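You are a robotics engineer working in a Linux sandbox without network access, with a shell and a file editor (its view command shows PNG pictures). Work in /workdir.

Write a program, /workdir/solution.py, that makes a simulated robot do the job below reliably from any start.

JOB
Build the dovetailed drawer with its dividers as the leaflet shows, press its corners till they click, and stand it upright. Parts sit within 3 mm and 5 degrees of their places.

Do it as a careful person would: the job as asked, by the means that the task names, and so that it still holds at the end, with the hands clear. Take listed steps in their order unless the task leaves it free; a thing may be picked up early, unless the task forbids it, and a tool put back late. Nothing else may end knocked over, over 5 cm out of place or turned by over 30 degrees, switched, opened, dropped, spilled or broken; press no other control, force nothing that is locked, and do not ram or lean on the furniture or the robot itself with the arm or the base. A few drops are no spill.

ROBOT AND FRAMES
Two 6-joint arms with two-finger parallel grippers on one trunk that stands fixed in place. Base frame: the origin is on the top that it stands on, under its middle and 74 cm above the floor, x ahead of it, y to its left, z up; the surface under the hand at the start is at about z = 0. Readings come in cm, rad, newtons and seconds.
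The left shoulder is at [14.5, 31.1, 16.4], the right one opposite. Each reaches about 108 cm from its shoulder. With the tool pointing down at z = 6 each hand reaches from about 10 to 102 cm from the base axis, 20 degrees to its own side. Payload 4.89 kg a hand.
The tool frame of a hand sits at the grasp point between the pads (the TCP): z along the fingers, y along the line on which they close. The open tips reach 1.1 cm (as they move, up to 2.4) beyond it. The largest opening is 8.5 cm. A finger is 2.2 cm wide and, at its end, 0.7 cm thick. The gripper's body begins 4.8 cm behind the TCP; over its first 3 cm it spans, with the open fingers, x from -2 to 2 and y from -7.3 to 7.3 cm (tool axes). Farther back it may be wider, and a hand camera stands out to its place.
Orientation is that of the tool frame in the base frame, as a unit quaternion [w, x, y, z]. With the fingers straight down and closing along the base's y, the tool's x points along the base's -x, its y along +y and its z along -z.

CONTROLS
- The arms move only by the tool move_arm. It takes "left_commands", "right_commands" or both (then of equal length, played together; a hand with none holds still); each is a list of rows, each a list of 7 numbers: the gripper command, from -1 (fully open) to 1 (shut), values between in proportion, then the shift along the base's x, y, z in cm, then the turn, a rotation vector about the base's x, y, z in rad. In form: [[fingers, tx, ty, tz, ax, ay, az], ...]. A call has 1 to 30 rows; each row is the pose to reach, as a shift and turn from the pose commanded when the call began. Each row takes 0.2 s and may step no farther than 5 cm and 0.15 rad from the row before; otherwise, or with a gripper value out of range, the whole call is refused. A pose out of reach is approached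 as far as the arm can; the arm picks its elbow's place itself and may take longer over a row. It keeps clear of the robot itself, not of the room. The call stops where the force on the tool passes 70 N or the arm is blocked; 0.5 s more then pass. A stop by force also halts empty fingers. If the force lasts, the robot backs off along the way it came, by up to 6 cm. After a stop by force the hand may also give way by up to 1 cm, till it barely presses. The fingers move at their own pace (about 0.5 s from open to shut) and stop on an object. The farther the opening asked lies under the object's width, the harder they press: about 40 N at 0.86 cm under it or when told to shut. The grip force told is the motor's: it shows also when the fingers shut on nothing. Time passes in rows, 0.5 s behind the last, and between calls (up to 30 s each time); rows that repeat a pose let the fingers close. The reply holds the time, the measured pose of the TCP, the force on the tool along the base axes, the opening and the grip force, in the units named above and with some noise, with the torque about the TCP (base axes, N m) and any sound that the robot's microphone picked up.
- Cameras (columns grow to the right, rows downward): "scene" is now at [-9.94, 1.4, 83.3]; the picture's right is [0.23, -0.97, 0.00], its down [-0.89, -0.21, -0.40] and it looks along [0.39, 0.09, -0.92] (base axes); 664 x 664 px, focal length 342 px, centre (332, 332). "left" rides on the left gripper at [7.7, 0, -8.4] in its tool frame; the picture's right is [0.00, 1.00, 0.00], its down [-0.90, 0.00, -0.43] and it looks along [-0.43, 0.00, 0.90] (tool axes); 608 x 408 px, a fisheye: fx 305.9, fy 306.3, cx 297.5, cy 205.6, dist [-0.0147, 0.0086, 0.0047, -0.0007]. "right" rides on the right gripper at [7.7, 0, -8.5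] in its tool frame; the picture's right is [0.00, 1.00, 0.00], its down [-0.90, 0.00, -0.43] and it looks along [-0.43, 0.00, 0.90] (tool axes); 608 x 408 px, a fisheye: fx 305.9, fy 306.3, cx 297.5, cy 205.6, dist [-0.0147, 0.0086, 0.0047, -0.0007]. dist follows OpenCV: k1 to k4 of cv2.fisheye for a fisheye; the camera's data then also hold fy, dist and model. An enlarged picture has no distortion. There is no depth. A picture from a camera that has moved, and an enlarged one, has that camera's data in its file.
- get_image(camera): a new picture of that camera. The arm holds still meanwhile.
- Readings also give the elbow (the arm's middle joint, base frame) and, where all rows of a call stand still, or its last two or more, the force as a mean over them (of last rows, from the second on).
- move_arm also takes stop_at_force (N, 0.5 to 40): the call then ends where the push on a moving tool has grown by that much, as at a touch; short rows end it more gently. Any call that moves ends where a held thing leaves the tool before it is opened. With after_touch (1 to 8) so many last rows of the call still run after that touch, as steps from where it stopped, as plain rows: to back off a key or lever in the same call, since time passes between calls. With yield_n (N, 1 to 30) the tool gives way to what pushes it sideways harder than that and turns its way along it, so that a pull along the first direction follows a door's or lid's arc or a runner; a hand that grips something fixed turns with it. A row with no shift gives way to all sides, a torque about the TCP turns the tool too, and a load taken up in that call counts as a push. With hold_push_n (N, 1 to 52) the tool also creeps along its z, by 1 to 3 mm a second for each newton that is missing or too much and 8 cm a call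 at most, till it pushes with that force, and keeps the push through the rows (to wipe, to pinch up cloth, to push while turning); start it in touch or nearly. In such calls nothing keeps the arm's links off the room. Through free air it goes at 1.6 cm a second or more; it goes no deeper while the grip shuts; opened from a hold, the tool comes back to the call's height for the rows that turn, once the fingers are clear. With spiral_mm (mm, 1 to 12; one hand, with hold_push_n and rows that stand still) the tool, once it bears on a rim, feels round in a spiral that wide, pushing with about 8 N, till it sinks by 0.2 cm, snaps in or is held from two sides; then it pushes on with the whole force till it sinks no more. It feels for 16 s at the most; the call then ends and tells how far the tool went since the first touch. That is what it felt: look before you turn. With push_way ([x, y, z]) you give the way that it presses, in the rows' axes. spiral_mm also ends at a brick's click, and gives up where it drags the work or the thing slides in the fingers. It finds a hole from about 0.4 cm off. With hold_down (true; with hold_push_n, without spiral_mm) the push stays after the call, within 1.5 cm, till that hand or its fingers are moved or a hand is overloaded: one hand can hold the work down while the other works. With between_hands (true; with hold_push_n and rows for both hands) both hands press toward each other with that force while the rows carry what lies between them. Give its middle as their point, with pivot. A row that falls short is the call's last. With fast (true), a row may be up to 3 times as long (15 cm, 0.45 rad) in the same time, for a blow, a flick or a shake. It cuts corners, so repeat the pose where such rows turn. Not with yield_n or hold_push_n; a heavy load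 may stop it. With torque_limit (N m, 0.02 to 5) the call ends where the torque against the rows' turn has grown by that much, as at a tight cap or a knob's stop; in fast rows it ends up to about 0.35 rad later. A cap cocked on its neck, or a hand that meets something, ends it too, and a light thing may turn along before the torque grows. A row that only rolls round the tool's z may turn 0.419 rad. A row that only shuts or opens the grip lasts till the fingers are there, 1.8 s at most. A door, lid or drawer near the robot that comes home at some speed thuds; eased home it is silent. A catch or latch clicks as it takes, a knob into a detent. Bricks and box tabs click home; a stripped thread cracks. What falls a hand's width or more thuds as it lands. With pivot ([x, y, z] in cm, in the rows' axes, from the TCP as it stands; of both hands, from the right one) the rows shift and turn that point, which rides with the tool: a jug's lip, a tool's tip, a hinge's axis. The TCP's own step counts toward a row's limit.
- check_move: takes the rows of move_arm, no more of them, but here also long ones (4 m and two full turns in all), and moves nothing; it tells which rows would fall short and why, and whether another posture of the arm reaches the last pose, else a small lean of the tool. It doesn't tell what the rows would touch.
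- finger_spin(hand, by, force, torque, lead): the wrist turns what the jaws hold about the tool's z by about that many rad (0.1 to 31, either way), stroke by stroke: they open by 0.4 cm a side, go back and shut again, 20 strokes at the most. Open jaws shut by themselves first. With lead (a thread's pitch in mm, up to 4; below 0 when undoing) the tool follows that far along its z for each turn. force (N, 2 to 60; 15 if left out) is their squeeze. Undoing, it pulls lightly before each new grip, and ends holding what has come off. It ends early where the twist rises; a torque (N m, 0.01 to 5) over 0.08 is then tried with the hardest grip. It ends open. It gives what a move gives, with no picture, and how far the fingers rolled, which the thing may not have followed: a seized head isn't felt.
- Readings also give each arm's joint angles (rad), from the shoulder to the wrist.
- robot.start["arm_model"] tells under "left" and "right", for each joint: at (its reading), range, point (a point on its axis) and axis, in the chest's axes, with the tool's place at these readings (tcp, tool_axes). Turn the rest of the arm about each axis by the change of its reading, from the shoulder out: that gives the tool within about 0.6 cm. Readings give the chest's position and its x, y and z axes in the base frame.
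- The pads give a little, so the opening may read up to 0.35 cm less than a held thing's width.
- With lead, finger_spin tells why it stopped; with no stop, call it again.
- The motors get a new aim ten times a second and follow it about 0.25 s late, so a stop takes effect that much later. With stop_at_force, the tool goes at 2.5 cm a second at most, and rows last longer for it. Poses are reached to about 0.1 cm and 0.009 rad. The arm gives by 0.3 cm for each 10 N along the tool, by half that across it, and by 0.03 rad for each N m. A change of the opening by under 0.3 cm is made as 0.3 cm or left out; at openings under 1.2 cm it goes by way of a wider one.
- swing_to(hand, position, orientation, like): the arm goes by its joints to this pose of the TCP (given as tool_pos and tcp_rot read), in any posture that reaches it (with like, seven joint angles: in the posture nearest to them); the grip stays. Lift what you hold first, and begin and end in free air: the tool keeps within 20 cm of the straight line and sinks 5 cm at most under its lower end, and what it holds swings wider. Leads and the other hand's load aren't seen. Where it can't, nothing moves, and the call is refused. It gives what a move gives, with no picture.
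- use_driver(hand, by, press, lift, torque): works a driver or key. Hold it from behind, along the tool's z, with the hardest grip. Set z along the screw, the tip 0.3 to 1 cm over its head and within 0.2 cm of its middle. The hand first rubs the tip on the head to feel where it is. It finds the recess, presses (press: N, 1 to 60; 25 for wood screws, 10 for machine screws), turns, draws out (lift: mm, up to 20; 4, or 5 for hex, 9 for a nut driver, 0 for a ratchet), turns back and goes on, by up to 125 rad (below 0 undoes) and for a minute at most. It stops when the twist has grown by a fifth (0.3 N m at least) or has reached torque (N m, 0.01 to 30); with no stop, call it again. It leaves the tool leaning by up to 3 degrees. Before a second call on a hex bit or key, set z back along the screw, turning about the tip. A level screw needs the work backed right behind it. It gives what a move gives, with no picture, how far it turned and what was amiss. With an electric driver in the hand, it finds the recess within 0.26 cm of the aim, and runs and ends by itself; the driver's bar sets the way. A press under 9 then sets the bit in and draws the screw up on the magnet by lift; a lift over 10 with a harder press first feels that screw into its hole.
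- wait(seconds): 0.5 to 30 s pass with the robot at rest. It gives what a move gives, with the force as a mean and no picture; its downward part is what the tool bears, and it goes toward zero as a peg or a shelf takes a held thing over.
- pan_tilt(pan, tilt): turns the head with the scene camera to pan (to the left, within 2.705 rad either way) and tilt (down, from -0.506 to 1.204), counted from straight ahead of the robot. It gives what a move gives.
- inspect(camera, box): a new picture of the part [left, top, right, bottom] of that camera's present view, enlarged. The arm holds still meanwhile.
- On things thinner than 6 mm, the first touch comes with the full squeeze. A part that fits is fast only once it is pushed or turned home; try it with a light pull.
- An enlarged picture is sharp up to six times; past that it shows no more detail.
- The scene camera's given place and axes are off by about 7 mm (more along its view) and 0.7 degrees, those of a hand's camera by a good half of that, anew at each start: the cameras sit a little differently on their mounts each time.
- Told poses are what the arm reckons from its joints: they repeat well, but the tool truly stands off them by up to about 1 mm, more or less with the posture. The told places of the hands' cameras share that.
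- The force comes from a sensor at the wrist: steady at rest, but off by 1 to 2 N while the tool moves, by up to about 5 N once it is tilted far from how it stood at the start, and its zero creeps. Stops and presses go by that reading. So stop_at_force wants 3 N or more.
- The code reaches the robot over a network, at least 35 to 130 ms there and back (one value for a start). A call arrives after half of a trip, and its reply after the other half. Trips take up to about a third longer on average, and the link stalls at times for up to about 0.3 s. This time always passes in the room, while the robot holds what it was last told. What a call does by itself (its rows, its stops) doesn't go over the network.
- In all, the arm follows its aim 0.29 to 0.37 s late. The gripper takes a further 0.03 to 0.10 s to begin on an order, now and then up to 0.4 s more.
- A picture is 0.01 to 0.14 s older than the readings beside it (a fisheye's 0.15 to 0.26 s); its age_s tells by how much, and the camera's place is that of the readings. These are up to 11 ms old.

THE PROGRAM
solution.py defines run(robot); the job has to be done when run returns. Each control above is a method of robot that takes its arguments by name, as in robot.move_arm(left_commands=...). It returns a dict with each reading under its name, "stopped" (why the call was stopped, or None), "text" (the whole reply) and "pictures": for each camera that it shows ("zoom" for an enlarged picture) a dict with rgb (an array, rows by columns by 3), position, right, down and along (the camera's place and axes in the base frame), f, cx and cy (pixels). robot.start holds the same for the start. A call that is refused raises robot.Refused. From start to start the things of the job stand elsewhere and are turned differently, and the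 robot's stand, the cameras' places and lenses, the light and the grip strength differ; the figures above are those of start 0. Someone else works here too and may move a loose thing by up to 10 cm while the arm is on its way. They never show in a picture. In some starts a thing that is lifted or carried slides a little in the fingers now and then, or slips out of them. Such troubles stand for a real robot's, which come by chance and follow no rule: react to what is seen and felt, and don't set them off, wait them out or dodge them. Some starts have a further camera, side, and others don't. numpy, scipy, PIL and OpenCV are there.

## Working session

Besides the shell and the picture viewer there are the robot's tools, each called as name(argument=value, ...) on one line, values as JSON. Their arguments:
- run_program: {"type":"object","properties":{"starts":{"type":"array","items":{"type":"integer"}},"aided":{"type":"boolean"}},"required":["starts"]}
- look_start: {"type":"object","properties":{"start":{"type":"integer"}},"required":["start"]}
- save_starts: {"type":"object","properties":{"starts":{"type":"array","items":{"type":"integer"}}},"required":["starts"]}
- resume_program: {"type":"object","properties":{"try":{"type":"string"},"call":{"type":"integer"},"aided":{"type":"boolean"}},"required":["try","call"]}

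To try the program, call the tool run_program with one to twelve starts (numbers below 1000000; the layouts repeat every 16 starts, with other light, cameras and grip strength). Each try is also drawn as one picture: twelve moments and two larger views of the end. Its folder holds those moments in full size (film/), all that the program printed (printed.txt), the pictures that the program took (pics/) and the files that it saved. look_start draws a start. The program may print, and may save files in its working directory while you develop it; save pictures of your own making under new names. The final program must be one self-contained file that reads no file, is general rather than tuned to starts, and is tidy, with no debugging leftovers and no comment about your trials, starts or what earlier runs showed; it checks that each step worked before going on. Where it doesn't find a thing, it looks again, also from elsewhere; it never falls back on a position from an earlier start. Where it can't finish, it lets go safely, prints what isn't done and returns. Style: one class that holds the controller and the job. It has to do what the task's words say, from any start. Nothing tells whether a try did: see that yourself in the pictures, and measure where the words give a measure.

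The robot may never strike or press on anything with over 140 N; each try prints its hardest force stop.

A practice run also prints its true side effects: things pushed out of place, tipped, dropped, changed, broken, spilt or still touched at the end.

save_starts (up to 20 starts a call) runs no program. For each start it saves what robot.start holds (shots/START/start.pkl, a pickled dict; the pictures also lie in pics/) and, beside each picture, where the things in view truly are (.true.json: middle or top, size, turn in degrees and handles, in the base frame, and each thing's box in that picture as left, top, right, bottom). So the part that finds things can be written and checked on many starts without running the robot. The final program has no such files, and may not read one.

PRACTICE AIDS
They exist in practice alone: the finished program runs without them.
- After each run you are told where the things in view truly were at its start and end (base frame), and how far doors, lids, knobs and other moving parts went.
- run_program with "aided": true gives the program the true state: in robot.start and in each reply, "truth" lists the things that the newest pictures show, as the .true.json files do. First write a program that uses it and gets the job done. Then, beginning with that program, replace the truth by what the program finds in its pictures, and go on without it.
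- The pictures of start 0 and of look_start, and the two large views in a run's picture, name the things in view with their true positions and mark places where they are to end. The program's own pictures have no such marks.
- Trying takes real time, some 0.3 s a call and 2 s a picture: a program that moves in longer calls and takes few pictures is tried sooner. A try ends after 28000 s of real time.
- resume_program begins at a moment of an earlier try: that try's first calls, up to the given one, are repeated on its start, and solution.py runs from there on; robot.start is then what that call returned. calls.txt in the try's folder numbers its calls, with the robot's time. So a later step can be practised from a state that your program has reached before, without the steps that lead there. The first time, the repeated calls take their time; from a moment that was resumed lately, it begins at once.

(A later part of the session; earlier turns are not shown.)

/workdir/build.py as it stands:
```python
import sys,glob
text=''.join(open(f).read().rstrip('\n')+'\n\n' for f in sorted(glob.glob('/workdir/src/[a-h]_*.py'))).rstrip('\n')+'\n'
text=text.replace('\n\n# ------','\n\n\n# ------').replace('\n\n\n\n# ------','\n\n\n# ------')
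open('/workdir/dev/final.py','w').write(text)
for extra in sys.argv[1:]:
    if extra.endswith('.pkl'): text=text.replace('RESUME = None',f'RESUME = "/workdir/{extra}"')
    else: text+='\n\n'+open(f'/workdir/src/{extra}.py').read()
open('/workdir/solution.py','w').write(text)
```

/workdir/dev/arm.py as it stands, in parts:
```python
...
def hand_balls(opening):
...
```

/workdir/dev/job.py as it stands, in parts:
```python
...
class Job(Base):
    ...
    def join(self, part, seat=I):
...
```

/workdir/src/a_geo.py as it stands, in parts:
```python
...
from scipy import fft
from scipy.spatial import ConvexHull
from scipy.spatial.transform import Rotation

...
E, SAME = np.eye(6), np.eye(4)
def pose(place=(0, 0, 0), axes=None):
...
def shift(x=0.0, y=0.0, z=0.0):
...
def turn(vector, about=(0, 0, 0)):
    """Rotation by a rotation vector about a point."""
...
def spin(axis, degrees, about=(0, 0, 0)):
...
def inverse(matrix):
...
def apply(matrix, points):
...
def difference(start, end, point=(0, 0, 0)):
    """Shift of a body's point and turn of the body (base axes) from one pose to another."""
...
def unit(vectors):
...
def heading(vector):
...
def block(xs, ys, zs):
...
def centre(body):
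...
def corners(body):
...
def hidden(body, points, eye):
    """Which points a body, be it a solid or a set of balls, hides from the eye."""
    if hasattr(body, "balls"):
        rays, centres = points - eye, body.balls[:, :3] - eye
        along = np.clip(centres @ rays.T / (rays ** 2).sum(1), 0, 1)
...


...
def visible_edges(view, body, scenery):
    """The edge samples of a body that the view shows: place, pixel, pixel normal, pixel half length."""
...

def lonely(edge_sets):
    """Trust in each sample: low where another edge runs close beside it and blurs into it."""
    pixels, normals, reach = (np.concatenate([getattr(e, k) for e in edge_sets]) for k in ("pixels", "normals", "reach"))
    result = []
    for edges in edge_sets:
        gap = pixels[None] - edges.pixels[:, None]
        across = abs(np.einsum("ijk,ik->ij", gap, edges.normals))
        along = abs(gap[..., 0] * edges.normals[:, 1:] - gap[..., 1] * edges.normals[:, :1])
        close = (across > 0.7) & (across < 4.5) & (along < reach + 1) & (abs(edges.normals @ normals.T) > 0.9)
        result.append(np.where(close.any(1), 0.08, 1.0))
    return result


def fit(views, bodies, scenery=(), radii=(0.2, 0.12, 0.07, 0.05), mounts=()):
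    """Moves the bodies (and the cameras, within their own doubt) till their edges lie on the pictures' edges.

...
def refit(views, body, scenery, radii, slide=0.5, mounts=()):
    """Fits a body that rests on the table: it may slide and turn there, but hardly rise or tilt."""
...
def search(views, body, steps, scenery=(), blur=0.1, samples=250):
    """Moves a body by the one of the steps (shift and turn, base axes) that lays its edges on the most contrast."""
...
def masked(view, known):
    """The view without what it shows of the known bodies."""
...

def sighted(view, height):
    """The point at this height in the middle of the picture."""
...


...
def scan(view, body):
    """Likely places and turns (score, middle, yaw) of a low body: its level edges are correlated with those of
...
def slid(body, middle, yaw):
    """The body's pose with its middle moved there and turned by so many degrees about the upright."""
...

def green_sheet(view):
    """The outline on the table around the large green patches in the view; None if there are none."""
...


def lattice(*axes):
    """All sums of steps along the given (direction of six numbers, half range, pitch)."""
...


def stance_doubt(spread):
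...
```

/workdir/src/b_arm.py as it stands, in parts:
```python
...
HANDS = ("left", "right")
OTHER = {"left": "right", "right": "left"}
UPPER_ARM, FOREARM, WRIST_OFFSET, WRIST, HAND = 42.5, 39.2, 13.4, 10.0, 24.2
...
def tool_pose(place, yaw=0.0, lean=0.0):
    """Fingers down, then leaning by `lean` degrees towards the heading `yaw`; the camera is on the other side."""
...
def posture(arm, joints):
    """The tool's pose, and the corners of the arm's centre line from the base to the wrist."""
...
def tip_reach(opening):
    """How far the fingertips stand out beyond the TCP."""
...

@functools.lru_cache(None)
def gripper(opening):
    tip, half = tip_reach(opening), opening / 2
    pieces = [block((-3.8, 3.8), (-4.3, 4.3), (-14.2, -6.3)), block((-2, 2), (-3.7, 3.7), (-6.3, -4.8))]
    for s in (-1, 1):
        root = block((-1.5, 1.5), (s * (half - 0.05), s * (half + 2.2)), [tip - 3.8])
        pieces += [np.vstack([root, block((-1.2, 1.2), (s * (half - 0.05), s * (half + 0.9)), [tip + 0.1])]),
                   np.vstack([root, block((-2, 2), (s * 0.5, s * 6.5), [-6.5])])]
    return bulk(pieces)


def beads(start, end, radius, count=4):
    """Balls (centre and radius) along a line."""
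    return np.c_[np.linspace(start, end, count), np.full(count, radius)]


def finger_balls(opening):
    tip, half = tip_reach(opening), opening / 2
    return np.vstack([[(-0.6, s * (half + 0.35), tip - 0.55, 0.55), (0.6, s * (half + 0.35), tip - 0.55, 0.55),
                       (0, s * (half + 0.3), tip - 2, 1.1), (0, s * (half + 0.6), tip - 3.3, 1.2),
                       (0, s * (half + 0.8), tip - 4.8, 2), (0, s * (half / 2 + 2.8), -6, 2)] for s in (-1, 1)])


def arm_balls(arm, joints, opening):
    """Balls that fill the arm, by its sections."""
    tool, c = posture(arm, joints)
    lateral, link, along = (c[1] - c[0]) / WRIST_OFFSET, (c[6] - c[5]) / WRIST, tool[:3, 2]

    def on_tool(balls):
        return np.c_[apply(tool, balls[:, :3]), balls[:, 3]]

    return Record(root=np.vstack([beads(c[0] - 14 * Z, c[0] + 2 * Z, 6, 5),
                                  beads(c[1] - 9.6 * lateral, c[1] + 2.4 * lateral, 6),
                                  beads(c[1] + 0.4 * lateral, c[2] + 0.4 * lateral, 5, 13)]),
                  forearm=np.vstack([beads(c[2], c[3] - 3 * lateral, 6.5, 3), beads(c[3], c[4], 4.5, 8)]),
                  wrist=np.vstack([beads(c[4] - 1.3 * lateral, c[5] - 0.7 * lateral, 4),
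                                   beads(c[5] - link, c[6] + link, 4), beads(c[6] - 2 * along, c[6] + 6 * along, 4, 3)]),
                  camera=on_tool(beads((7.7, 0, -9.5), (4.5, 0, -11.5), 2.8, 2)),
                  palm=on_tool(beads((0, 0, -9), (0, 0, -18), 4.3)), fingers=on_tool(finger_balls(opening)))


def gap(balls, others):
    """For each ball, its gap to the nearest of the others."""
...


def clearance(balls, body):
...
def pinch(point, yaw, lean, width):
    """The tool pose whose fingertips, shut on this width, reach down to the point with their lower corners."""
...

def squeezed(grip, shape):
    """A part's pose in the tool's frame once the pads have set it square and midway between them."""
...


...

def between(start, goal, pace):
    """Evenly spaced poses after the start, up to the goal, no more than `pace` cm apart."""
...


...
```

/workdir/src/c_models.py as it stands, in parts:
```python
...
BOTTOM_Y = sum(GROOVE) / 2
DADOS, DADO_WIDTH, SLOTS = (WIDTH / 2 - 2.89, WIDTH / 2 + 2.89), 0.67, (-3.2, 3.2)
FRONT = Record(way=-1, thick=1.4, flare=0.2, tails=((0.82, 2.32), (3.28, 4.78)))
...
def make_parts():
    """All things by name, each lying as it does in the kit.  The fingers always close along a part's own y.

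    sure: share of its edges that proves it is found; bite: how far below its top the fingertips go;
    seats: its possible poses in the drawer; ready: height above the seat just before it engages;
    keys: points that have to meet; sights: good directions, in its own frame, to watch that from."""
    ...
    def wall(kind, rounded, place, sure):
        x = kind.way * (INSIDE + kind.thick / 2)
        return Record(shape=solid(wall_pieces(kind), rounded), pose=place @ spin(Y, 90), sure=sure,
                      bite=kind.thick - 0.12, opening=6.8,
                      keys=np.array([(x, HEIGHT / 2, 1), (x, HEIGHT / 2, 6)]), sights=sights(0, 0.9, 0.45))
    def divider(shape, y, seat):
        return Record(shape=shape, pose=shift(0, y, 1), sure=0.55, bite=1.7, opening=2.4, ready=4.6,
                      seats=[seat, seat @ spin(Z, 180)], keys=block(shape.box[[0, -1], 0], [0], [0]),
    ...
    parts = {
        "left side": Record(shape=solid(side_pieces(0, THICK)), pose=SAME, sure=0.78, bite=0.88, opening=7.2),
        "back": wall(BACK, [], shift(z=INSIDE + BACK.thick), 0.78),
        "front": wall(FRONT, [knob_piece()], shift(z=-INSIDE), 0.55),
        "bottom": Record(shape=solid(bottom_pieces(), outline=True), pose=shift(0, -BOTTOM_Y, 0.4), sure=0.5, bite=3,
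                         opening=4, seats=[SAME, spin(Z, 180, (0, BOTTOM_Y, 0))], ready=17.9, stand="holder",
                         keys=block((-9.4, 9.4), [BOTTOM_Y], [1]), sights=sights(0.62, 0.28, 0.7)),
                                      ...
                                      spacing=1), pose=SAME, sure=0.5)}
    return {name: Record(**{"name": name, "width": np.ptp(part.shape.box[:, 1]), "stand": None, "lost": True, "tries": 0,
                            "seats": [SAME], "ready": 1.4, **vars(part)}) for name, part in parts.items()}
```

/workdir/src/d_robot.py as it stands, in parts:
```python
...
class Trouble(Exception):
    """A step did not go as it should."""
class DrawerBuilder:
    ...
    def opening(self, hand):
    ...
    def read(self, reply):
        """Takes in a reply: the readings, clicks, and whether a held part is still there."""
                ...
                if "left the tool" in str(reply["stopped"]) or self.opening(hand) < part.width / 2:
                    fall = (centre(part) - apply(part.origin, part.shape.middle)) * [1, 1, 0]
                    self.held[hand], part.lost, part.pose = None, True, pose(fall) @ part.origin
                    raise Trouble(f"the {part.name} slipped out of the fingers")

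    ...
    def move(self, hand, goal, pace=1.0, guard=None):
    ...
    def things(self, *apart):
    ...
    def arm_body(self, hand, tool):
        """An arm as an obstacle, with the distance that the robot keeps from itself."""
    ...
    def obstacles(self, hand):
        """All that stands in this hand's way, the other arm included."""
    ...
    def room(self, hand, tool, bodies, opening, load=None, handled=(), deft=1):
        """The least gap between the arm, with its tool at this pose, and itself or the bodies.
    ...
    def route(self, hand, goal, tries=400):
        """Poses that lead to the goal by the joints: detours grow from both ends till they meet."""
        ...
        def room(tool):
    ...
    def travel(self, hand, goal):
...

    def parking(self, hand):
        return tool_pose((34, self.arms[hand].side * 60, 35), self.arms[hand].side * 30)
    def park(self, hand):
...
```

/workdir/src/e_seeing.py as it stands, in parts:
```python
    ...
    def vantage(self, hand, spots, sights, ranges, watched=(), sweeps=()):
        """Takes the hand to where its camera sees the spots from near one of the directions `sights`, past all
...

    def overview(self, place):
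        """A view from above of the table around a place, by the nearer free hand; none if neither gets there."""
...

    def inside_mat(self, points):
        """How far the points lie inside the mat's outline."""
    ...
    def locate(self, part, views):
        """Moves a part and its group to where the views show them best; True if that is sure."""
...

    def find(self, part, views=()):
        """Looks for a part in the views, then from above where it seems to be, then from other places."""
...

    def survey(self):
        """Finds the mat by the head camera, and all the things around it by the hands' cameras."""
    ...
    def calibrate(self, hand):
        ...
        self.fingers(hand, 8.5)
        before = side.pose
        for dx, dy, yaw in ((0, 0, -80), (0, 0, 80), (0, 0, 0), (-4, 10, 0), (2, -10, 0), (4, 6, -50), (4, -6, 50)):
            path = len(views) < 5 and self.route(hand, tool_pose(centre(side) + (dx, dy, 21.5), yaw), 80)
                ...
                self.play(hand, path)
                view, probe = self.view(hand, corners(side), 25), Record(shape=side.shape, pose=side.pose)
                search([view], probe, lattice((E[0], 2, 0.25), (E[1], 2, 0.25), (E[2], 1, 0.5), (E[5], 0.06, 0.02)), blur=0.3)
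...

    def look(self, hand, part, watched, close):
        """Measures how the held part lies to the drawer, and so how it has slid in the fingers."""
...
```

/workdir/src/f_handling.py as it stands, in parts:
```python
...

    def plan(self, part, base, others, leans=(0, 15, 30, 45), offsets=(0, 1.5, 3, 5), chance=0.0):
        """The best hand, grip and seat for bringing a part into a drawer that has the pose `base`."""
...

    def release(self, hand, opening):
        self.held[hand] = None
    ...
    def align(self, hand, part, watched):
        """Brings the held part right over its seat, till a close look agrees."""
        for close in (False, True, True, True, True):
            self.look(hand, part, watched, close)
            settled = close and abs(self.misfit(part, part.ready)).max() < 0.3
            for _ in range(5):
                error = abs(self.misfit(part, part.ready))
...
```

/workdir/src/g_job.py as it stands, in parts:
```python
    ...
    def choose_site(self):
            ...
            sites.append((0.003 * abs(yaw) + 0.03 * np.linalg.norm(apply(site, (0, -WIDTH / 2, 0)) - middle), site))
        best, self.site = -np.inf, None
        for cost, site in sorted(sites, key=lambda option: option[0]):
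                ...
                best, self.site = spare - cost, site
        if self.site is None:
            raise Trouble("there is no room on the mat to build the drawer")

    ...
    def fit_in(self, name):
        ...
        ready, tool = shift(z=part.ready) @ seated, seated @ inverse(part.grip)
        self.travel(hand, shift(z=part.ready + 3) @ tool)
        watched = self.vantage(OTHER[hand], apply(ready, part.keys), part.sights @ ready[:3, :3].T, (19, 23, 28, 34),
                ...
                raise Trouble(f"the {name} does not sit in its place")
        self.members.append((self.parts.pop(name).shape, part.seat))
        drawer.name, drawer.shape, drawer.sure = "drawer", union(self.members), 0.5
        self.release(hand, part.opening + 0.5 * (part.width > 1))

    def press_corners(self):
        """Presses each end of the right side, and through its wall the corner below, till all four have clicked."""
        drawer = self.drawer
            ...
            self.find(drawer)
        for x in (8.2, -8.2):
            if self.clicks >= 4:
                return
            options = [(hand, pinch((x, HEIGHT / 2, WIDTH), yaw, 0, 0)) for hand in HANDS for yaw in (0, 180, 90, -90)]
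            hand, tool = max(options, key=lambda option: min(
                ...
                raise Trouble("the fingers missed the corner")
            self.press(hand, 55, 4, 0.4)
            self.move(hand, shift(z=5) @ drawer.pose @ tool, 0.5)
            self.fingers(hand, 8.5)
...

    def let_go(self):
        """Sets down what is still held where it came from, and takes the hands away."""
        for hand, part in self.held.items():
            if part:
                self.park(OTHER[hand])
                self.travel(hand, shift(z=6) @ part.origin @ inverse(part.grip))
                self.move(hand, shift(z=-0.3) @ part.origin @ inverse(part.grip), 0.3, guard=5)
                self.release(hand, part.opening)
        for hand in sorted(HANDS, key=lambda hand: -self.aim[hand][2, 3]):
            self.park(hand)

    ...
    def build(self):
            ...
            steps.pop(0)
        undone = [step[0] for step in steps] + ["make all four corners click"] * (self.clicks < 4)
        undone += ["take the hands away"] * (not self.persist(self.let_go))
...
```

View /workdir/pics/m.png

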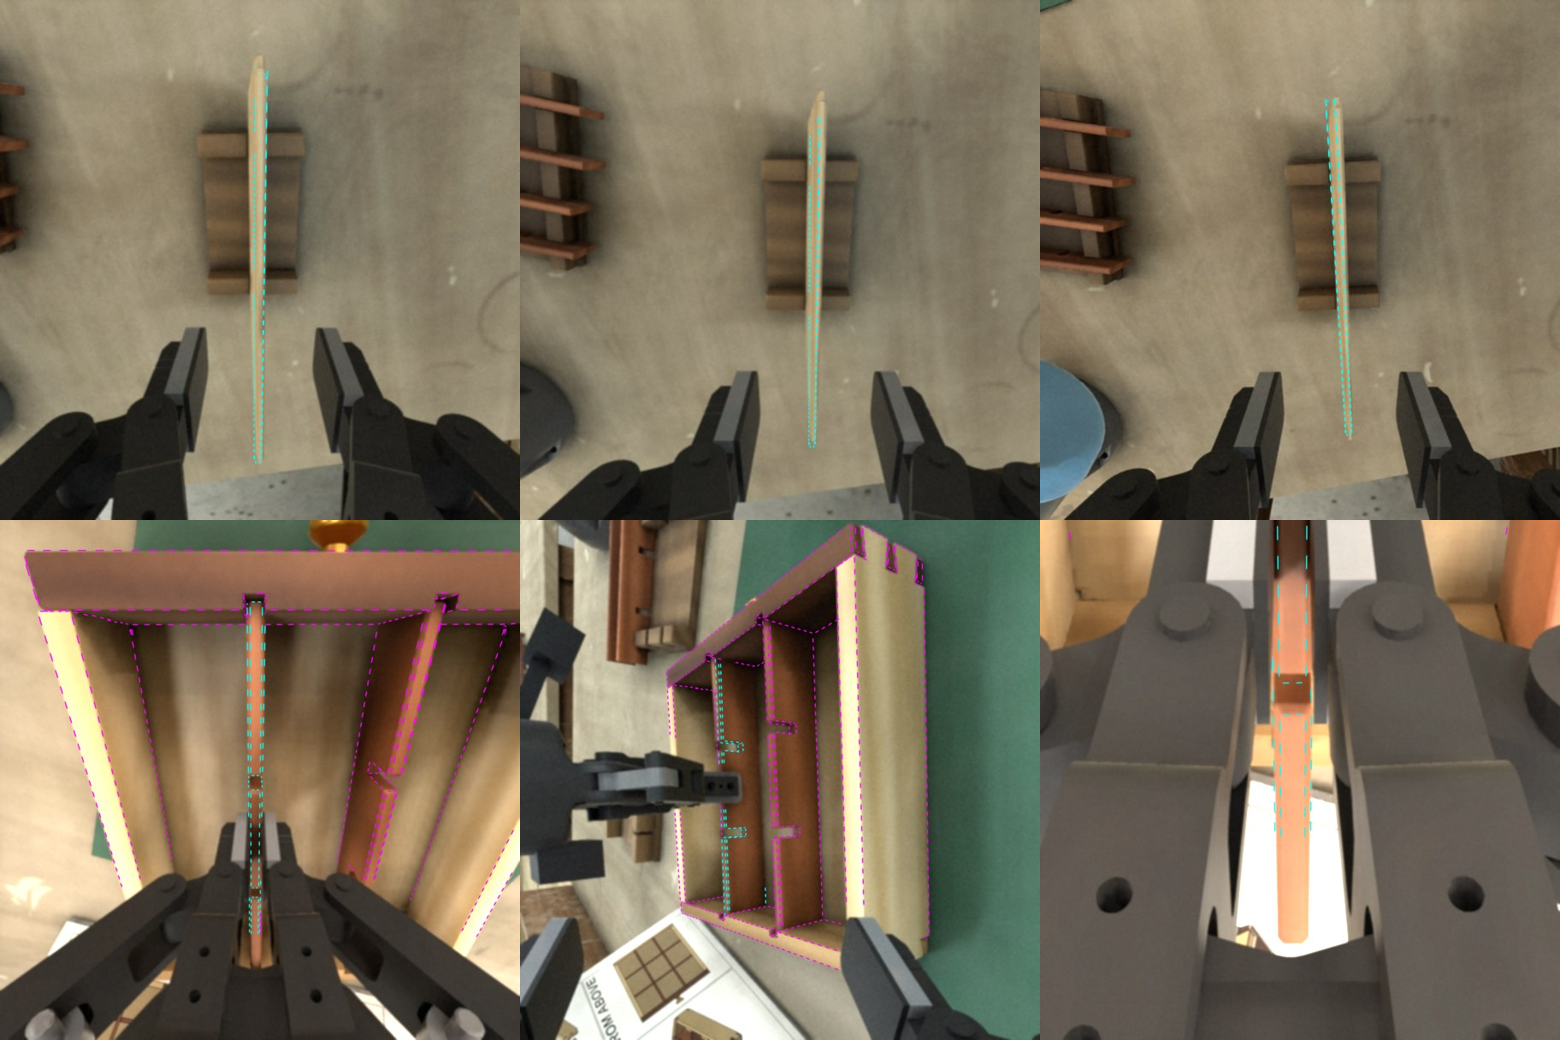

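```bash
cd /workdir && cp -r src dev/src_v1 && python3 - <<'E'
def sub(p,a,b,n=1):
    s=open(p).read(); assert s.count(a)>=1,(p,a); open(p,'w').write(s.replace(a,b))
def cut(p,a,b,new):
    s=open(p).read(); i=s.index(a); j=s.index(b,i) if b else len(s); open(p,'w').write(s[:i]+new+s[j:])
g='src/a_geo.py'
sub(g,"from scipy.spatial import ConvexHull\n","from scipy.spatial import ConvexHull, KDTree\n")
sub(g,'''    if hasattr(body, "balls"):
        rays, centres''','''    if len(points) > 600:
        return np.concatenate([hidden(body, half, eye) for half in np.array_split(points, 2)])
    if hasattr(body, "balls"):
        rays, centres''')
cut(g,"def lonely(","def fit(",'''def lonely(edge_sets):
    """Trust in each sample: low where another edge runs close beside it and blurs into it."""
    pixels, normals, reach = (np.concatenate([getattr(e, k) for e in edge_sets]) for k in ("pixels", "normals", "reach"))
    near = KDTree(pixels).query(pixels, list(range(1, 13)))[1].clip(0, len(pixels) - 1)
    across = abs(np.einsum("ijk,ik->ij", pixels[near] - pixels[:, None], normals))
    along = abs(np.einsum("ijk,ik->ij", pixels[near] - pixels[:, None], normals[:, ::-1] * [-1, 1]))
    parallel = abs(np.einsum("ijk,ik->ij", normals[near], normals)) > 0.9
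    close = ((across > 0.7) & (across < 4.5) & (along < reach[near] + 1) & parallel).any(1)
    return np.split(np.where(close, 0.08, 1.0), np.cumsum([len(edges.reach) for edges in edge_sets])[:-1])


''')
sub(g,'''def sighted(view, height):''','''def unexplained(view, known):
    """The view without the edges of the known bodies."""
    mask = view.mask.copy()
    for body in known:
        edges = visible_edges(view, body, known)
        half = edges.normals[:, ::-1] * [-1, 1] * edges.reach[:, None]
        cv2.polylines(mask, np.stack([edges.pixels - half, edges.pixels + half], 1).round().astype(np.int32), False, 0, 7)
    return Record(**{**vars(view), "mask": mask, "maps": {}})


def sighted(view, height):''')
sub(g,'''def green_sheet(view):''','''def rests(body):
    """Poses in which a fallen board may lie: rolled about its length, on the table or on top of something."""
    level = pose(axes=np.roll(np.eye(3), -np.ptp(body.shape.box, axis=0).argmax(), 0))
    for roll, height in itertools.product(range(0, 360, 45), (0, 2.5, 5)):
        rolled = spin(X, roll) @ level
        yield Record(shape=body.shape, pose=shift(z=height - apply(rolled, body.shape.points)[:, 2].min()) @ rolled)


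def wander(views, body, eye, scenery, dice):
    """Moves a body, as seen from the eye, in depth and tilt till all the views agree; gives their support."""
    ray, along = unit(centre(body) - eye), body.pose[:3, np.ptp(body.shape.box, axis=0).argmax()]
    across = unit(np.cross(ray, along))
    ways = np.zeros((6, 6))
    ways[:3, :3], ways[3:, 3:] = (1.3 * ray, 0.8 * along, 0.25 * across), (0.2 * across, 0.3 * along, 0.02 * ray)
    for scale in (1, 0.7, 0.5, 0.35, 0.2):
        support = search(views, body, dice.normal(size=(1000, 6)) @ ways * scale, scenery, 0.7 * scale, 120)
    return support


def green_sheet(view):''')
sub(g,'''def lattice(*axes):''','''def unslide(views, body, tool, scenery, far):
    """Moves a held body within the plane of the pads to where the views show it."""
    x, y, z = tool[:3, :3].T
    for halves, pitches, blur in (((far, far, far / 5), (0.25, 0.25, 0.025), 0.3), ((0.5, 0.5, 0.05), (0.06, 0.06, 0.006), 0.08)):
        slides = np.r_[x, 0, 0, 0], np.r_[z, 0, 0, 0], np.r_[np.cross(y, centre(body) - tool[:3, 3]), y]
        search(views, body, lattice(*zip(slides, halves, pitches)), scenery, blur)


def lattice(*axes):''')

b='src/b_arm.py'
cut(b,"def squeezed(","def between(",'''@functools.lru_cache(None)
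def pinches(width, bite):
    """Pinches from above on a board that lies along x, each with its distance from the middle."""
    return [(pinch((offset, 0, -bite), yaw, lean, width), abs(offset))
            for yaw in (0, 180) for lean in range(-45, 46, 15) for offset in (0, 1.5, -1.5, 3, -3, 5, -5, 7, -7)]


def holds(part):
    """All the ways to pinch a board, in its own frame."""
    low, high = part.shape.points.min(0), part.shape.points.max(0)
    size = high - low
    for (along, across, up), sign in itertools.product(itertools.permutations(range(3)), (1, -1)):
        if size[along] > 15 and size[across] < 6:
            y, z = np.eye(3)[across], sign * np.eye(3)[up]
            face = pose((low + high + z * size) / 2, np.c_[np.cross(y, z), y, z])
            for tool, offset in pinches(size[across], min(part.bite, size[up] - 0.12)):
                yield Record(tool=face @ tool, offset=offset, up=z, width=size[across], opening=size[across] + part.slack)


def squeezed(grip, shape):
    """A part's pose in the tool's frame once the pads have set it square and midway between them."""
    axis = abs(grip[1, :3]).argmax()
    grip = turn(np.cross(grip[:3, axis] * np.sign(grip[1, axis]), Y)) @ grip
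    return shift(y=-apply(grip, (shape.points.min(0) + shape.points.max(0)) / 2)[1]) @ grip


def slack_doubt(grip):
    """How a held part may lie otherwise than thought, in its own axes: the pads leave it three ways."""
    closing = abs(grip[1, :3]) > 0.7
    return np.r_[np.where(closing, 0.08, 0.3), np.where(closing, 0.04, 0.008)]


def roomiest(options):
    """Of the options, each a cost, its gaps and a choice, the one whose least gap most outweighs its cost.
    Gives that gap and the choice, which is None if all are too tight."""
    best, result = -np.inf, (-np.inf, None)
    for cost, gaps, choice in sorted(options, key=lambda option: option[0]):
        for spare in itertools.accumulate(gaps, min, initial=2.0):
            if spare < 0.2 or spare - cost <= best:
                break
        else:
            best, result = spare - cost, (spare, choice)
    return result


''')
cut(b,"def arm_balls(","def gap(",'''def hand_balls(tool, opening):
    """Balls that fill a hand, by its sections."""
    sections = dict(camera=beads((7.7, 0, -9.5), (4.5, 0, -11.5), 2.8, 2), palm=beads((0, 0, -9), (0, 0, -18), 4.3),
                    fingers=finger_balls(opening))
    return {name: np.c_[apply(tool, balls[:, :3]), balls[:, 3]] for name, balls in sections.items()}


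def arm_balls(arm, joints, opening):
    """Balls that fill an arm, by its sections."""
    tool, c = posture(arm, joints)
    lateral, link, along = (c[1] - c[0]) / WRIST_OFFSET, (c[6] - c[5]) / WRIST, tool[:3, 2]
    return Record(root=np.vstack([beads(c[0] - 14 * Z, c[0] + 2 * Z, 6, 5),
                                  beads(c[1] - 9.6 * lateral, c[1] + 2.4 * lateral, 6),
                                  beads(c[1] + 0.4 * lateral, c[2] + 0.4 * lateral, 5, 13)]),
                  forearm=np.vstack([beads(c[2], c[3] - 3 * lateral, 6.5, 3), beads(c[3], c[4], 4.5, 8)]),
                  wrist=np.vstack([beads(c[4] - 1.3 * lateral, c[5] - 0.7 * lateral, 4),
                                   beads(c[5] - link, c[6] + link, 4), beads(c[6] - 2 * along, c[6] + 6 * along, 4, 3)]),
                  **hand_balls(tool, opening))


''')
sub(b,'''    return np.c_[np.linspace(start, end, count), np.full(count, radius)]''','''    balls = np.full((count, 4), float(radius))
    balls[:, :3] = start + np.arange(count)[:, None] * np.subtract(end, start) / (count - 1)
    return balls''')

c='src/c_models.py'
sub(c,'''    sure: share of its edges that proves it is found; bite: how far below its top the fingertips go;
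''','''    sure: share of its edges that proves it is found; bite: how far the fingertips go over it at the most;
    slack: how much wider than it the fingers open;
''')
sub(c,'''pose=place @ spin(Y, 90), sure=sure,
                      bite=kind.thick - 0.12, opening=6.8,''','''pose=place @ spin(Y, 90), sure=sure, slack=1.2,''')
sub(c,"sure=0.55, bite=1.7, opening=2.4, ready=4.6","sure=0.55, slack=1.8, ready=4.6")
sub(c,"sure=0.78, bite=0.88, opening=7.2),","sure=0.78),")
sub(c,"opening=4, seats","slack=3.6, seats")
sub(c,'''sure=0.78,
                             bite=0.88, opening=7.2,''','''sure=0.78,''')
cut(c,"    return {name: Record(**{",None,'''    usual = dict(stand=None, lost=True, fallen=False, tries=0, bite=1.7, slack=1.6, seats=[SAME], ready=1.4)
    return {name: Record(**{**usual, "name": name, **vars(part)}) for name, part in parts.items()}
''')
sub(c,"  The fingers always close along a part's own y.","  To be fitted, a part is held across its own y.")

d='src/d_robot.py'
cut(d,"                    fall = (centre","                    raise Trouble(f\"the {part.name} slipped","                    self.held[hand], part.lost, part.fallen = None, True, True\n")
sub(d,'''    def parking(self, hand):''','''    def fixtures(self, hand):
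        """What stands in this hand's way besides the parts, while the other hand is parked."""
        return [self.arm_body(OTHER[hand], self.parking(OTHER[hand])), self.unseen]

    def parking(self, hand):''')

e='src/e_seeing.py'
cut(e,"    def overview(","    def inside_mat(",'''    def overview(self, place, sight=Z):
        """A view from above of the table around a place, by the nearer free hand; none if neither gets there."""
        place = np.r_[place[:2], 0]
        for hand in sorted(HANDS, key=lambda hand: np.linalg.norm(self.arms[hand].base - place)):
            if not self.held[hand]:
                self.park(OTHER[hand])
                if self.vantage(hand, place + block((-11, 0, 11), (-11, 0, 11), [0]), unit(np.array([sight])), (46, 50),
                                self.things()):
                    return [self.view(hand, place + block((-20, 20), (-20, 20), [0]), 0)]
        return []

''')
cut(e,"    def find(","    def survey(",'''    def retrieve(self, part, place):
        """Looks around a place, from three sides, for a fallen part, however it lies; True if it is surely found."""
        views = [view for sight in ((0.3, 0.45, 1), (-0.3, 0, 1), (0.3, -0.45, 1)) for view in self.overview(place, sight)]
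        return self.pick_out(part, views)

    def pick_out(self, part, views):
        known, guesses = self.things(part), [Record(shape=part.shape, pose=part.origin, support=np.inf)]
        fresh = [unexplained(masked(view, [self.parts["leaflet"]]), known) for view in views]
        for view, rest in itertools.product(fresh[:2], rests(part)):
            _, middle, yaw = max(scan(view, rest), key=lambda guess: guess[0])
            guess = Record(shape=part.shape, pose=slid(rest, middle, yaw))
            guess.support = wander(fresh, guess, view.pose[:3, 3], known, self.dice)
            guesses.append(guess)
        part.merit = 0
        for guess in sorted(guesses, key=lambda guess: -guess.support)[:10]:
            guess.doubt = [0.5] * 3 + [0.1] * 3
            fit(views, [guess], known, (0.4, 0.3, 0.2, 0.15))
            points = np.c_[apply(guess.pose, part.shape.points), np.zeros(len(part.shape.points))]
            sunk = min([points[:, 2].min()] + [np.percentile(clearance(points, body), 10) for body in known])
            if guess.share > part.merit and sunk > -0.3:
                part.merit, part.pose = guess.share, guess.pose
        part.lost = part.merit < 0.5
        return not part.lost

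    def find(self, part, views=()):
        """Looks for a part in the views, then from above where it seems to be, then from other places."""
        if views and self.locate(part, views):
            return
        guess = centre(part)
        for place in [guess] + sorted(block((26, 48), range(-48, 73, 24), [0]), key=lambda place: np.linalg.norm(place - guess)):
            if self.retrieve(part, place) if part.fallen else self.locate(part, self.overview(place)):
                return
        raise Trouble(f"the {part.name} is nowhere to be seen")

''')
cut(e,"        before = side.pose\n        for dx, dy, yaw in ((0, 0, -80)","                view, probe = self.view(hand, corners(side), 25)",'''        before, bodies, taken = side.pose, self.obstacles(hand), [np.zeros(4)]
        stops = []
        for dx, dy, yaw in block((-4, 0, 4, 9), (-10, -5, 0, 5, 10), range(-120, 121, 20)):
            tool = tool_pose(centre(side) + (dx, dy, 21.5), yaw)
            local = apply(inverse(tool @ camera.eye), corners(side))
            if (abs(local[:, :2]) < local[:, 2:] * [0.9, 0.6]).all() and self.room(hand, tool, bodies, 8.5) > 2:
                stops.append((np.r_[dx, dy, 10 * np.cos(np.radians(yaw)), 10 * np.sin(np.radians(yaw))], tool))
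        while stops and len(views) < 5:
            stop, tool = stops.pop(np.argmax([np.linalg.norm(stop - taken, axis=1).min() for stop, _ in stops]))
            path = self.route(hand, tool, 80)
            if path:
                self.play(hand, path)
                taken.append(stop)
''')
cut(e,"    def look(",None,'''    def glances(self, hand, regions, both):
        """Views of the regions by this hand's camera, whose place counts as true, and by the other's."""
        views = []
        for side, spread in ((hand, 0.02), (OTHER[hand], 0.12))[:1 + both]:
            mine = [self.view(side, points, 5) for points in regions]
            for view in mine:
                view.stance = mine[0].stance
                view.stance.doubt = stance_doubt(spread)
            views += mine
        return views

    def gauge(self, hand, part, views, far, beside=()):
        """Measures how a held part lies, together with the bodies beside it, and so how it has slid in the fingers."""
        bodies, results = [part, *beside], []
        starts = [[body.pose for body in bodies]]
        unslide(views, part, self.tool(hand), beside, far)
        part.doubt = slack_doubt(part.grip)
        for poses in starts + [[body.pose for body in bodies], None]:
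            for body, place in zip(bodies, poses or max(results, key=lambda result: result[0])[1]):
                body.pose = place
            part.told = part.pose
            fit(views, bodies, self.things(), (0.2, 0.12, 0.07, 0.05) if poses else (0.07, 0.05))
            results.append((part.share, [body.pose for body in bodies]))
        if part.share < 0.35:
            part.pose = self.tool(hand) @ part.grip
            raise Trouble(f"the {part.name} is not where it should be in the fingers")
        part.grip = inverse(self.tool(hand)) @ part.pose

    def look(self, hand, part, watched, close):
        """Measures how the held part lies to the drawer."""
        drawer, before = self.drawer, self.drawer.pose
        keys = apply(shift(z=self.misfit(part)[:, 2].mean()) @ drawer.pose @ part.seat, part.keys)
        cubes = [key + block(*[(-3, 3) if close else (-7, 7)] * 3) for key in keys]
        views = self.glances(hand, cubes if close else [np.vstack(cubes)], watched)
        if not close:
            search(views, drawer, lattice((E[0], 1.2, 0.15), (E[1], 1.2, 0.15), (E[5], 0.06, 0.015)), self.things(), 0.2)
        refit(views, drawer, self.things(), (0.3, 0.2, 0.12), 0.3)
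        if drawer.share < 0.35:
            drawer.pose, drawer.lost = before, True
            raise Trouble("the drawer is not where it was")
        self.gauge(hand, part, views, 1.5 if close else 3.5, [drawer])
''')

f='src/f_handling.py'
cut(f,"    def plan(","    def release(",'''    def effort(self, hand, tool):
        """How awkward a pose is for a hand."""
        return 2 * (1 + tool[2, 2]) + np.linalg.norm(tool[:2, 3] - self.arms[hand].base[:2]) / 100

    def gaps(self, hand, tool, back, opening, bodies, handled=()):
        """The room that a hand has at a pose, and on its way there."""
        yield self.room(hand, tool, bodies, opening, handled=handled, deft=3)
        yield self.room(hand, pose(back) @ tool, bodies, opening, deft=3)

    def placings(self, hand, part, hold, base, bodies):
        """The ways (cost, gaps, seat) in which a part, so held, can go into a drawer that has the pose `base`."""
        for seat in part.seats:
            tool = base @ seat @ hold.tool
            if tool[2, 2] < -0.5 and abs(hold.tool[1, 1]) > 0.9 and hold.offset < 6:
                yield (0.15 * hold.offset + self.effort(hand, tool),
                       self.gaps(hand, tool, (part.ready + 5) * Z, hold.opening, bodies), seat)

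    def plan(self, part, base, others, choices):
        """The room, and the best hand and hold of the choices, for bringing a part into a drawer that has the pose
        `base`; without one, for taking it up by an end so that it can be handed over."""
        options = []
        for hand in HANDS:
            bodies = self.fixtures(hand) + others
            for hold in choices:
                grasp, up = part.pose @ hold.tool, part.pose[:3, :3] @ hold.up
                if grasp[2, 2] < -0.5 and up[2] > 0.3:
                    outward = np.linalg.norm(np.cross(apply(hold.tool, -3 * Z) - part.shape.middle, hold.up))
                    ends = [(-0.4 * outward, (), None)] if base is None else self.placings(hand, part, hold, base, bodies)
                    for cost, gaps, seat in ends:
                        cost += self.effort(hand, grasp) + 0.2 * part.tries * self.dice.random()
                        if seat is not None:
                            cost += 0.05 * np.linalg.norm(difference(part.pose, base @ seat)[3:])
                        taking = self.gaps(hand, grasp, 10 * up, hold.opening, bodies, [part])
                        options.append((cost, itertools.chain(taking, gaps), (hand, hold)))
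        return roomiest(options)

    def clasp(self, hand, part, hold):
        """Sets the open fingers round a part from close by, and shuts them."""
        grasp = part.pose @ hold.tool
        self.move(hand, grasp, 0.4, guard=6)
        if (self.tool(hand) - grasp)[:3, 3] @ part.pose[:3, :3] @ hold.up > 0.35:
            raise Trouble(f"the fingers did not get round the {part.name}")
        self.fingers(hand, 0)
        if not hold.width / 2 < self.opening(hand) < hold.width + 0.3:
            self.fingers(hand, hold.opening)
            raise Trouble(f"the fingers did not get hold of the {part.name}")
        part.grip, part.width = squeezed(inverse(self.tool(hand)) @ part.pose, part.shape), hold.width
        self.held[hand] = part

    def pick_up(self, part, base):
        if part.lost:
            self.find(part)
        others, choices, before = self.things(part), list(holds(part)), centre(part)
        choice = self.plan(part, base, others, choices)[1] or self.plan(part, None, others, choices)[1]
        part.tries += 1
        if not choice:
            part.lost = True
            raise Trouble(f"there is no room to take the {part.name}")
        hand, hold = choice

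        def above(height, aside=0.0):
            return part.pose @ pose(height * hold.up + aside * hold.tool[:3, 1]) @ hold.tool

        # Seen right on its edge, a thin plate shows too little of itself.
        aside = max((-1, 1), key=lambda way: self.room(hand, above(10, 7 * way), others, hold.opening)) * (hold.width < 0.5)
        self.park(OTHER[hand])
        self.fingers(hand, hold.opening)
        self.travel(hand, above(10, 7 * aside))
        self.spot(hand, part)
        if np.linalg.norm(centre(part) - before) > 3:
            raise Trouble(f"the {part.name} has been moved")
        self.move(hand, above(part.bite + 1.5, 3 * aside))
        self.spot(hand, part, wide=False)
        if aside:
            self.move(hand, above(part.bite + 1.5))
        self.clasp(hand, part, hold)
        part.origin, part.stand = part.pose, None
        self.move(hand, shift(z=6) @ self.aim[hand], 0.7)
        return hand

    def meeting(self, giver, part, hold, place):
        """The gaps of both arms as a part, at this pose, passes from one hand to the other."""
        taker, bodies = OTHER[giver], self.things(part) + [self.unseen]
        giving, taking = place @ inverse(part.grip), place @ hold.tool
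        yield self.room(giver, giving, bodies, part.width, part) - 1
        yield self.room(taker, taking, bodies, hold.opening) - 1
        yield from self.gaps(taker, taking, 9 * place[:3, :3] @ hold.up, hold.opening, [self.arm_body(giver, giving)])
        yield self.room(giver, giving @ shift(z=-6), [self.arm_body(taker, taking)], part.width + 2, deft=3)

    def hand_over(self, giver, base):
        """Passes the held part to the other hand, if possible into a hold in which it can be fitted."""
        part, taker = self.held[giver], OTHER[giver]
        self.park(taker)
        mine, bodies, options = inverse(part.grip), self.fixtures(taker) + self.things(part), []
        balls = np.vstack(list(hand_balls(mine, part.width + 2).values()))
        for hold in holds(part):
            if gap(np.vstack(list(hand_balls(hold.tool, hold.opening).values())), balls).min() > 4:
                fits = roomiest(self.placings(taker, part, hold, base, bodies))[1] is not None
                cost = 0.15 * hold.offset + 1 + hold.tool[:3, 2] @ hold.up if fits else 5 - 0.4 * hold.offset
                apart = unit(apply(mine, -20 * Z) - apply(hold.tool, -20 * Z)) * self.arms[giver].side
                ahead = unit(np.cross(mine[:3, 2] + hold.tool[:3, 2] + 0.01, apart))
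                for _ in range(40 if fits else 4):
                    middle = self.dice.uniform((30, -20, 14), (50, 20, 30))
                    place = (pose(middle) @ turn(self.dice.normal(0, (0.2, 0.5, 0.4)))
                             @ pose(axes=np.array([ahead, apart, np.cross(ahead, apart)])) @ pose(-part.shape.middle))
                    awkward = self.effort(giver, place @ mine) + self.effort(taker, place @ hold.tool)
                    options.append((cost + 0.3 * awkward + middle[2] / 30, self.meeting(giver, part, hold, place), (hold, place)))
        choice = roomiest(options)[1]
        if not choice:
            raise Trouble(f"the {part.name} cannot be handed over")
        hold, place = choice
        self.travel(giver, place @ mine)
        self.fingers(taker, hold.opening)
        for height, far in ((9, 3.5), (part.bite + 2, 1)):
            goal = part.pose @ pose(height * hold.up) @ hold.tool
            self.travel(taker, goal) if far > 1 else self.move(taker, goal)
            before = part.pose
            self.gauge(giver, part, self.glances(taker, [corners(part)], True), far)
            if abs(corners(part) - apply(before, part.shape.box)).max() > 1.5:
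                raise Trouble(f"the {part.name} has slid in the fingers")
        self.clasp(taker, part, hold)
        self.release(giver, self.opening(giver) + 2)
        return taker

    def fetch(self, part, base):
        """Gets a part into a hand, held so that it can go into a drawer that has the pose `base`; tells which hand."""
        hand = next((hand for hand in HANDS if self.held[hand] is part), None) or self.pick_up(part, base)
        for _ in range(4):
            tool = inverse(part.grip)
            hold = Record(tool=tool, opening=part.width + part.slack,
                          offset=abs(apply(tool, tip_reach(part.width) * Z) - part.shape.middle)[np.ptp(part.shape.box, axis=0).argmax()] - 0.7)
            part.seat = roomiest(self.placings(hand, part, hold, base, self.fixtures(hand) + self.things(part)))[1]
            if part.seat is not None:
                self.park(OTHER[hand])
                return hand
            hand = self.hand_over(hand, base)
        raise Trouble(f"there is no way to hold the {part.name} for fitting it")

''')

j='src/g_job.py'
cut(j,"        best, self.site = -np.inf, None","        if self.site is None:\n            raise",'''        slanted = {wall.name: [hold for hold in holds(wall) if hold.offset == 0 and hold.tool[:3, 2] @ hold.up > -0.8]
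                   for wall in (front, back)}

        def gaps(site):
            yield 2.0 if self.inside_mat(apply(site, side.shape.box)).min() > 0.5 else 0.0
            yield self.tipping(site, rest)[0]
            yield self.plan(front, site, rest + [Record(shape=frame, pose=site)], slanted["front"])[0]
            yield self.plan(back, site, rest + [front, Record(shape=side.shape, pose=site)], slanted["back"])[0]

        self.site = roomiest((cost, gaps(site), site) for cost, site in sites)[1]
''')
cut(j,"        self.travel(hand, shift(z=part.ready + 3) @ tool)","        self.members.append(",'''        self.travel(hand, shift(z=part.ready + 5) @ tool)
        watched = self.vantage(OTHER[hand], apply(ready, part.keys), part.sights @ ready[:3, :3].T, (19, 23, 28, 34),
                               [part, drawer], [tool, shift(z=part.ready / 2) @ tool, tool @ shift(z=-6)])
        self.look(hand, part, watched, False)
        if np.linalg.norm(difference(tool, seated @ inverse(part.grip), -15 * Z)[:3]) > 2:
            raise Trouble(f"the {name} has slid in the fingers")
        self.align(hand, part, watched)
        self.sink(hand, part)
        self.press(hand, *((50, clicks + 1) if name in ("back", "front") else (8,)))
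        if self.clicks == clicks:
            self.move(hand, self.tool(hand), 0.3)
            self.look(hand, part, watched, False)
            if self.misfit(part)[:, 2].max() > 0.35 or abs(self.misfit(part)).max() > 0.5:
                raise Trouble(f"the {name} does not sit in its place")
''')
sub(j,"self.release(hand, part.opening + 0.5 * (part.width > 1))","self.release(hand, part.width + part.slack + 0.5 * (part.width > 1))")
sub(j,'''through its wall the corner below, till all four have clicked."""''','''through its wall the corner below, till all has clicked."""''')
sub(j,'''        for x in (8.2, -8.2):
            if self.clicks >= 4:
                return
''','''        for count, x in enumerate((8.2, -8.2) * 2):
            if count > 1 and self.clicks >= CLICKS:
                return
''')
sub(j,"            self.press(hand, 55, 4, 0.4)\n","            self.press(hand, 55, CLICKS, 0.4)\n            self.press(hand, 25, stride=0.4)\n")
sub(j,'["make all four corners click"] * (self.clicks < 4)','["make the corners click"] * (self.clicks < CLICKS)')
cut(j,"    def let_go(","        for hand in sorted(HANDS, key=lambda hand: -self.aim",'''    def let_go(self):
        """Sets down what is still held near where it came from, and takes the hands away."""
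        for hand, part in self.held.items():
            if part:
                self.park(OTHER[hand])
                ways = part.origin @ inverse(part.grip), pose((apply(part.origin, part.shape.middle) - centre(part)) * [1, 1, 0]) @ self.aim[hand]
                self.play(hand, self.route(hand, shift(z=6) @ ways[0]) or self.route(hand, ways[1]) or [])
                self.move(hand, shift(z=-0.3 - corners(part)[:, 2].min()) @ self.aim[hand], 0.3, guard=5)
                self.release(hand, part.width + part.slack)
''')
sub(c,"DADOS, DADO_WIDTH","CLICKS = 3  # back, front and right side each click once as their corners come home\nDADOS, DADO_WIDTH")
cut(f,"        for close in (False, True, True, True, True):","            for _ in range(5):",'''        for attempt in range(5):
            if attempt:
                self.look(hand, part, watched, True)
            settled = attempt and abs(self.misfit(part, part.ready)).max() < 0.3
''')
E
python3 build.py x_debug; cat > dev/fake.py <<'E'
from lab import *
import time
class Fake:
    Refused=KeyError
def load(run,which=-1,call=None):
    fs=sorted(glob.glob(f'/workdir/runs/{run}/state_*.pkl'))
    import final,sys
    sys.modules['solution']=final
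    f=fs[which] if call is None else f'/workdir/runs/{run}/state_{call:04d}.pkl'
    state,done=pickle.load(open(f,'rb'))
    b=DrawerBuilder.__new__(DrawerBuilder); vars(b).update(state); b.robot=Fake()
    fresh=make_parts()
    for n,p in b.parts.items():
        if not hasattr(p,'slack'): p.slack,p.bite,p.fallen=fresh[n].slack,fresh[n].bite,False
    def play(hand,path,guard=None):
        if path:
            b.aim[hand]=path[-1]; q=Rotation.from_matrix(path[-1][:3,:3]).as_quat()
            b.now={**b.now,hand+'_tool_pos':path[-1][:3,3],hand+'_tcp_rot':np.roll(q,1)}
            b.now[hand+'_gripper_width']=max((1-b.jaw[hand])*4.25,0)
            for h,p in b.held.items():
                if p: p.pose=b.tool(h)@p.grip
            b.rows=getattr(b,'rows',0)+len(path)
    b.play=play
    return b
E
cat > dev/t1.py <<'E'
from fake import *
for run in ['040_start0']+[f'041_start{n}' for n in range(17,27)]:
    b=load(run,1)
    out=[]
    for hand in HANDS[::-1]:
        got=[]
        b.view=lambda h,*a:(got.append(b.aim[h]),1/0 if len(got)==5 else None,Record(stance=Record(pose=SAME)))[2]
        import final; final.search=lambda *a,**k:0
        t=time.time()
        try: b.calibrate(hand)
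        except Exception as e: pass
        out.append(' '.join(f"({g[0,3]-centre(b.drawer)[0]:.0f},{g[1,3]-centre(b.drawer)[1]:.0f},{heading(-g[:3,0]):.0f})" for g in got)+f' {time.time()-t:.1f}s')
    t=time.time(); b.choose_site()
    print(run,' | '.join(out),'site',apply(b.site,b.drawer.shape.middle)[:2],round(heading(b.site[:3,0])),f'{time.time()-t:.1f}s')
E
cd dev && python3 t1.py
```

```text
040_start0 (9,-10,-120) (9,-10,40) (9,10,-120) (-4,-10,-20) (-4,-10,120) 0.5s | (9,-10,-120) (9,-10,40) (9,10,-120) (-4,-10,-20) (-4,-10,120) 0.5s site [30. 19.] 10 1.5s
041_start17 (9,-10,-120) (9,-10,40) (9,10,-120) (-4,-10,-20) (-4,-10,120) 0.4s | (9,-10,-120) (9,-10,40) (9,10,-120) (-4,10,-60) (-4,10,40) 0.4s site [32. 10.] 0 2.2s
041_start18 (9,-10,-120) (9,-10,40) (-4,-10,120) (-4,-10,-0) (9,5,-100) 0.4s | (9,-10,-120) (9,-10,40) (9,10,-120) (-4,-10,-20) (-4,10,-60) 0.5s site [30. 19.] 10 2.1s
041_start19 (9,-10,60) (9,10,-120) (-4,-10,-40) (-4,-10,120) (-4,10,-60) 0.4s | (9,-10,60) (9,10,-120) (-4,-10,-40) (-4,10,-60) (-4,-10,100) 0.5s site [32.  9.] -10 1.7s
041_start20 (9,-10,40) (9,10,-100) (-4,-10,120) (-4,-10,-0) (9,-5,-120) 0.4s | (9,-10,40) (9,10,-120) (-4,-10,120) (-4,10,-60) (-4,-10,-0) 0.6s site [30. 20.] 10 2.4s
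041_start21 (9,-10,60) (9,10,-120) (9,10,120) (-4,-10,-20) (-4,-10,120) 0.4s | (9,-10,60) (9,10,-120) (9,10,120) (-4,10,-60) (9,-5,-120) 0.5s site [28.  2.] -20 2.3s
041_start22 (9,-10,40) (9,10,-120) (-4,-10,-20) (-4,-10,120) (-4,10,-0) 0.5s | (9,-10,40) (9,10,-120) (-4,-10,120) (-4,10,-60) (-4,-10,-0) 0.5s site [30.  9.] -10 1.9s
041_start23 (9,-10,40) (9,10,-120) (-4,-10,120) (-4,10,-20) (-4,-10,-0) 0.4s | (9,-10,40) (9,10,-120) (-4,-10,-20) (-4,10,-60) (-4,-10,100) 0.5s site [32.  9.] 0 1.5s
041_start24 (9,-10,-120) (9,-10,40) (9,10,-120) (-4,-10,-20) (-4,-10,120) 0.4s | (9,-10,-120) (9,-10,40) (9,10,-120) (-4,10,-60) (-4,10,40) 0.5s site [29. -2.] -20 2.0s
041_start25 (9,-10,-120) (9,-10,40) (9,10,-100) (-4,-10,-20) (-4,-10,120) 0.3s | (9,-10,-120) (9,-10,40) (9,10,-120) (-4,-10,-20) (-4,-10,120) 0.4s site [32. 18.] 20 2.0s
041_start26 (9,-10,20) (9,10,-120) (9,-10,120) (4,10,-20) (-4,-10,-20) 0.4s | (9,-10,20) (9,10,-120) (9,-10,120) (-4,10,-60) (-4,10,40) 0.5s site [32. 25.] 30 2.2s
```

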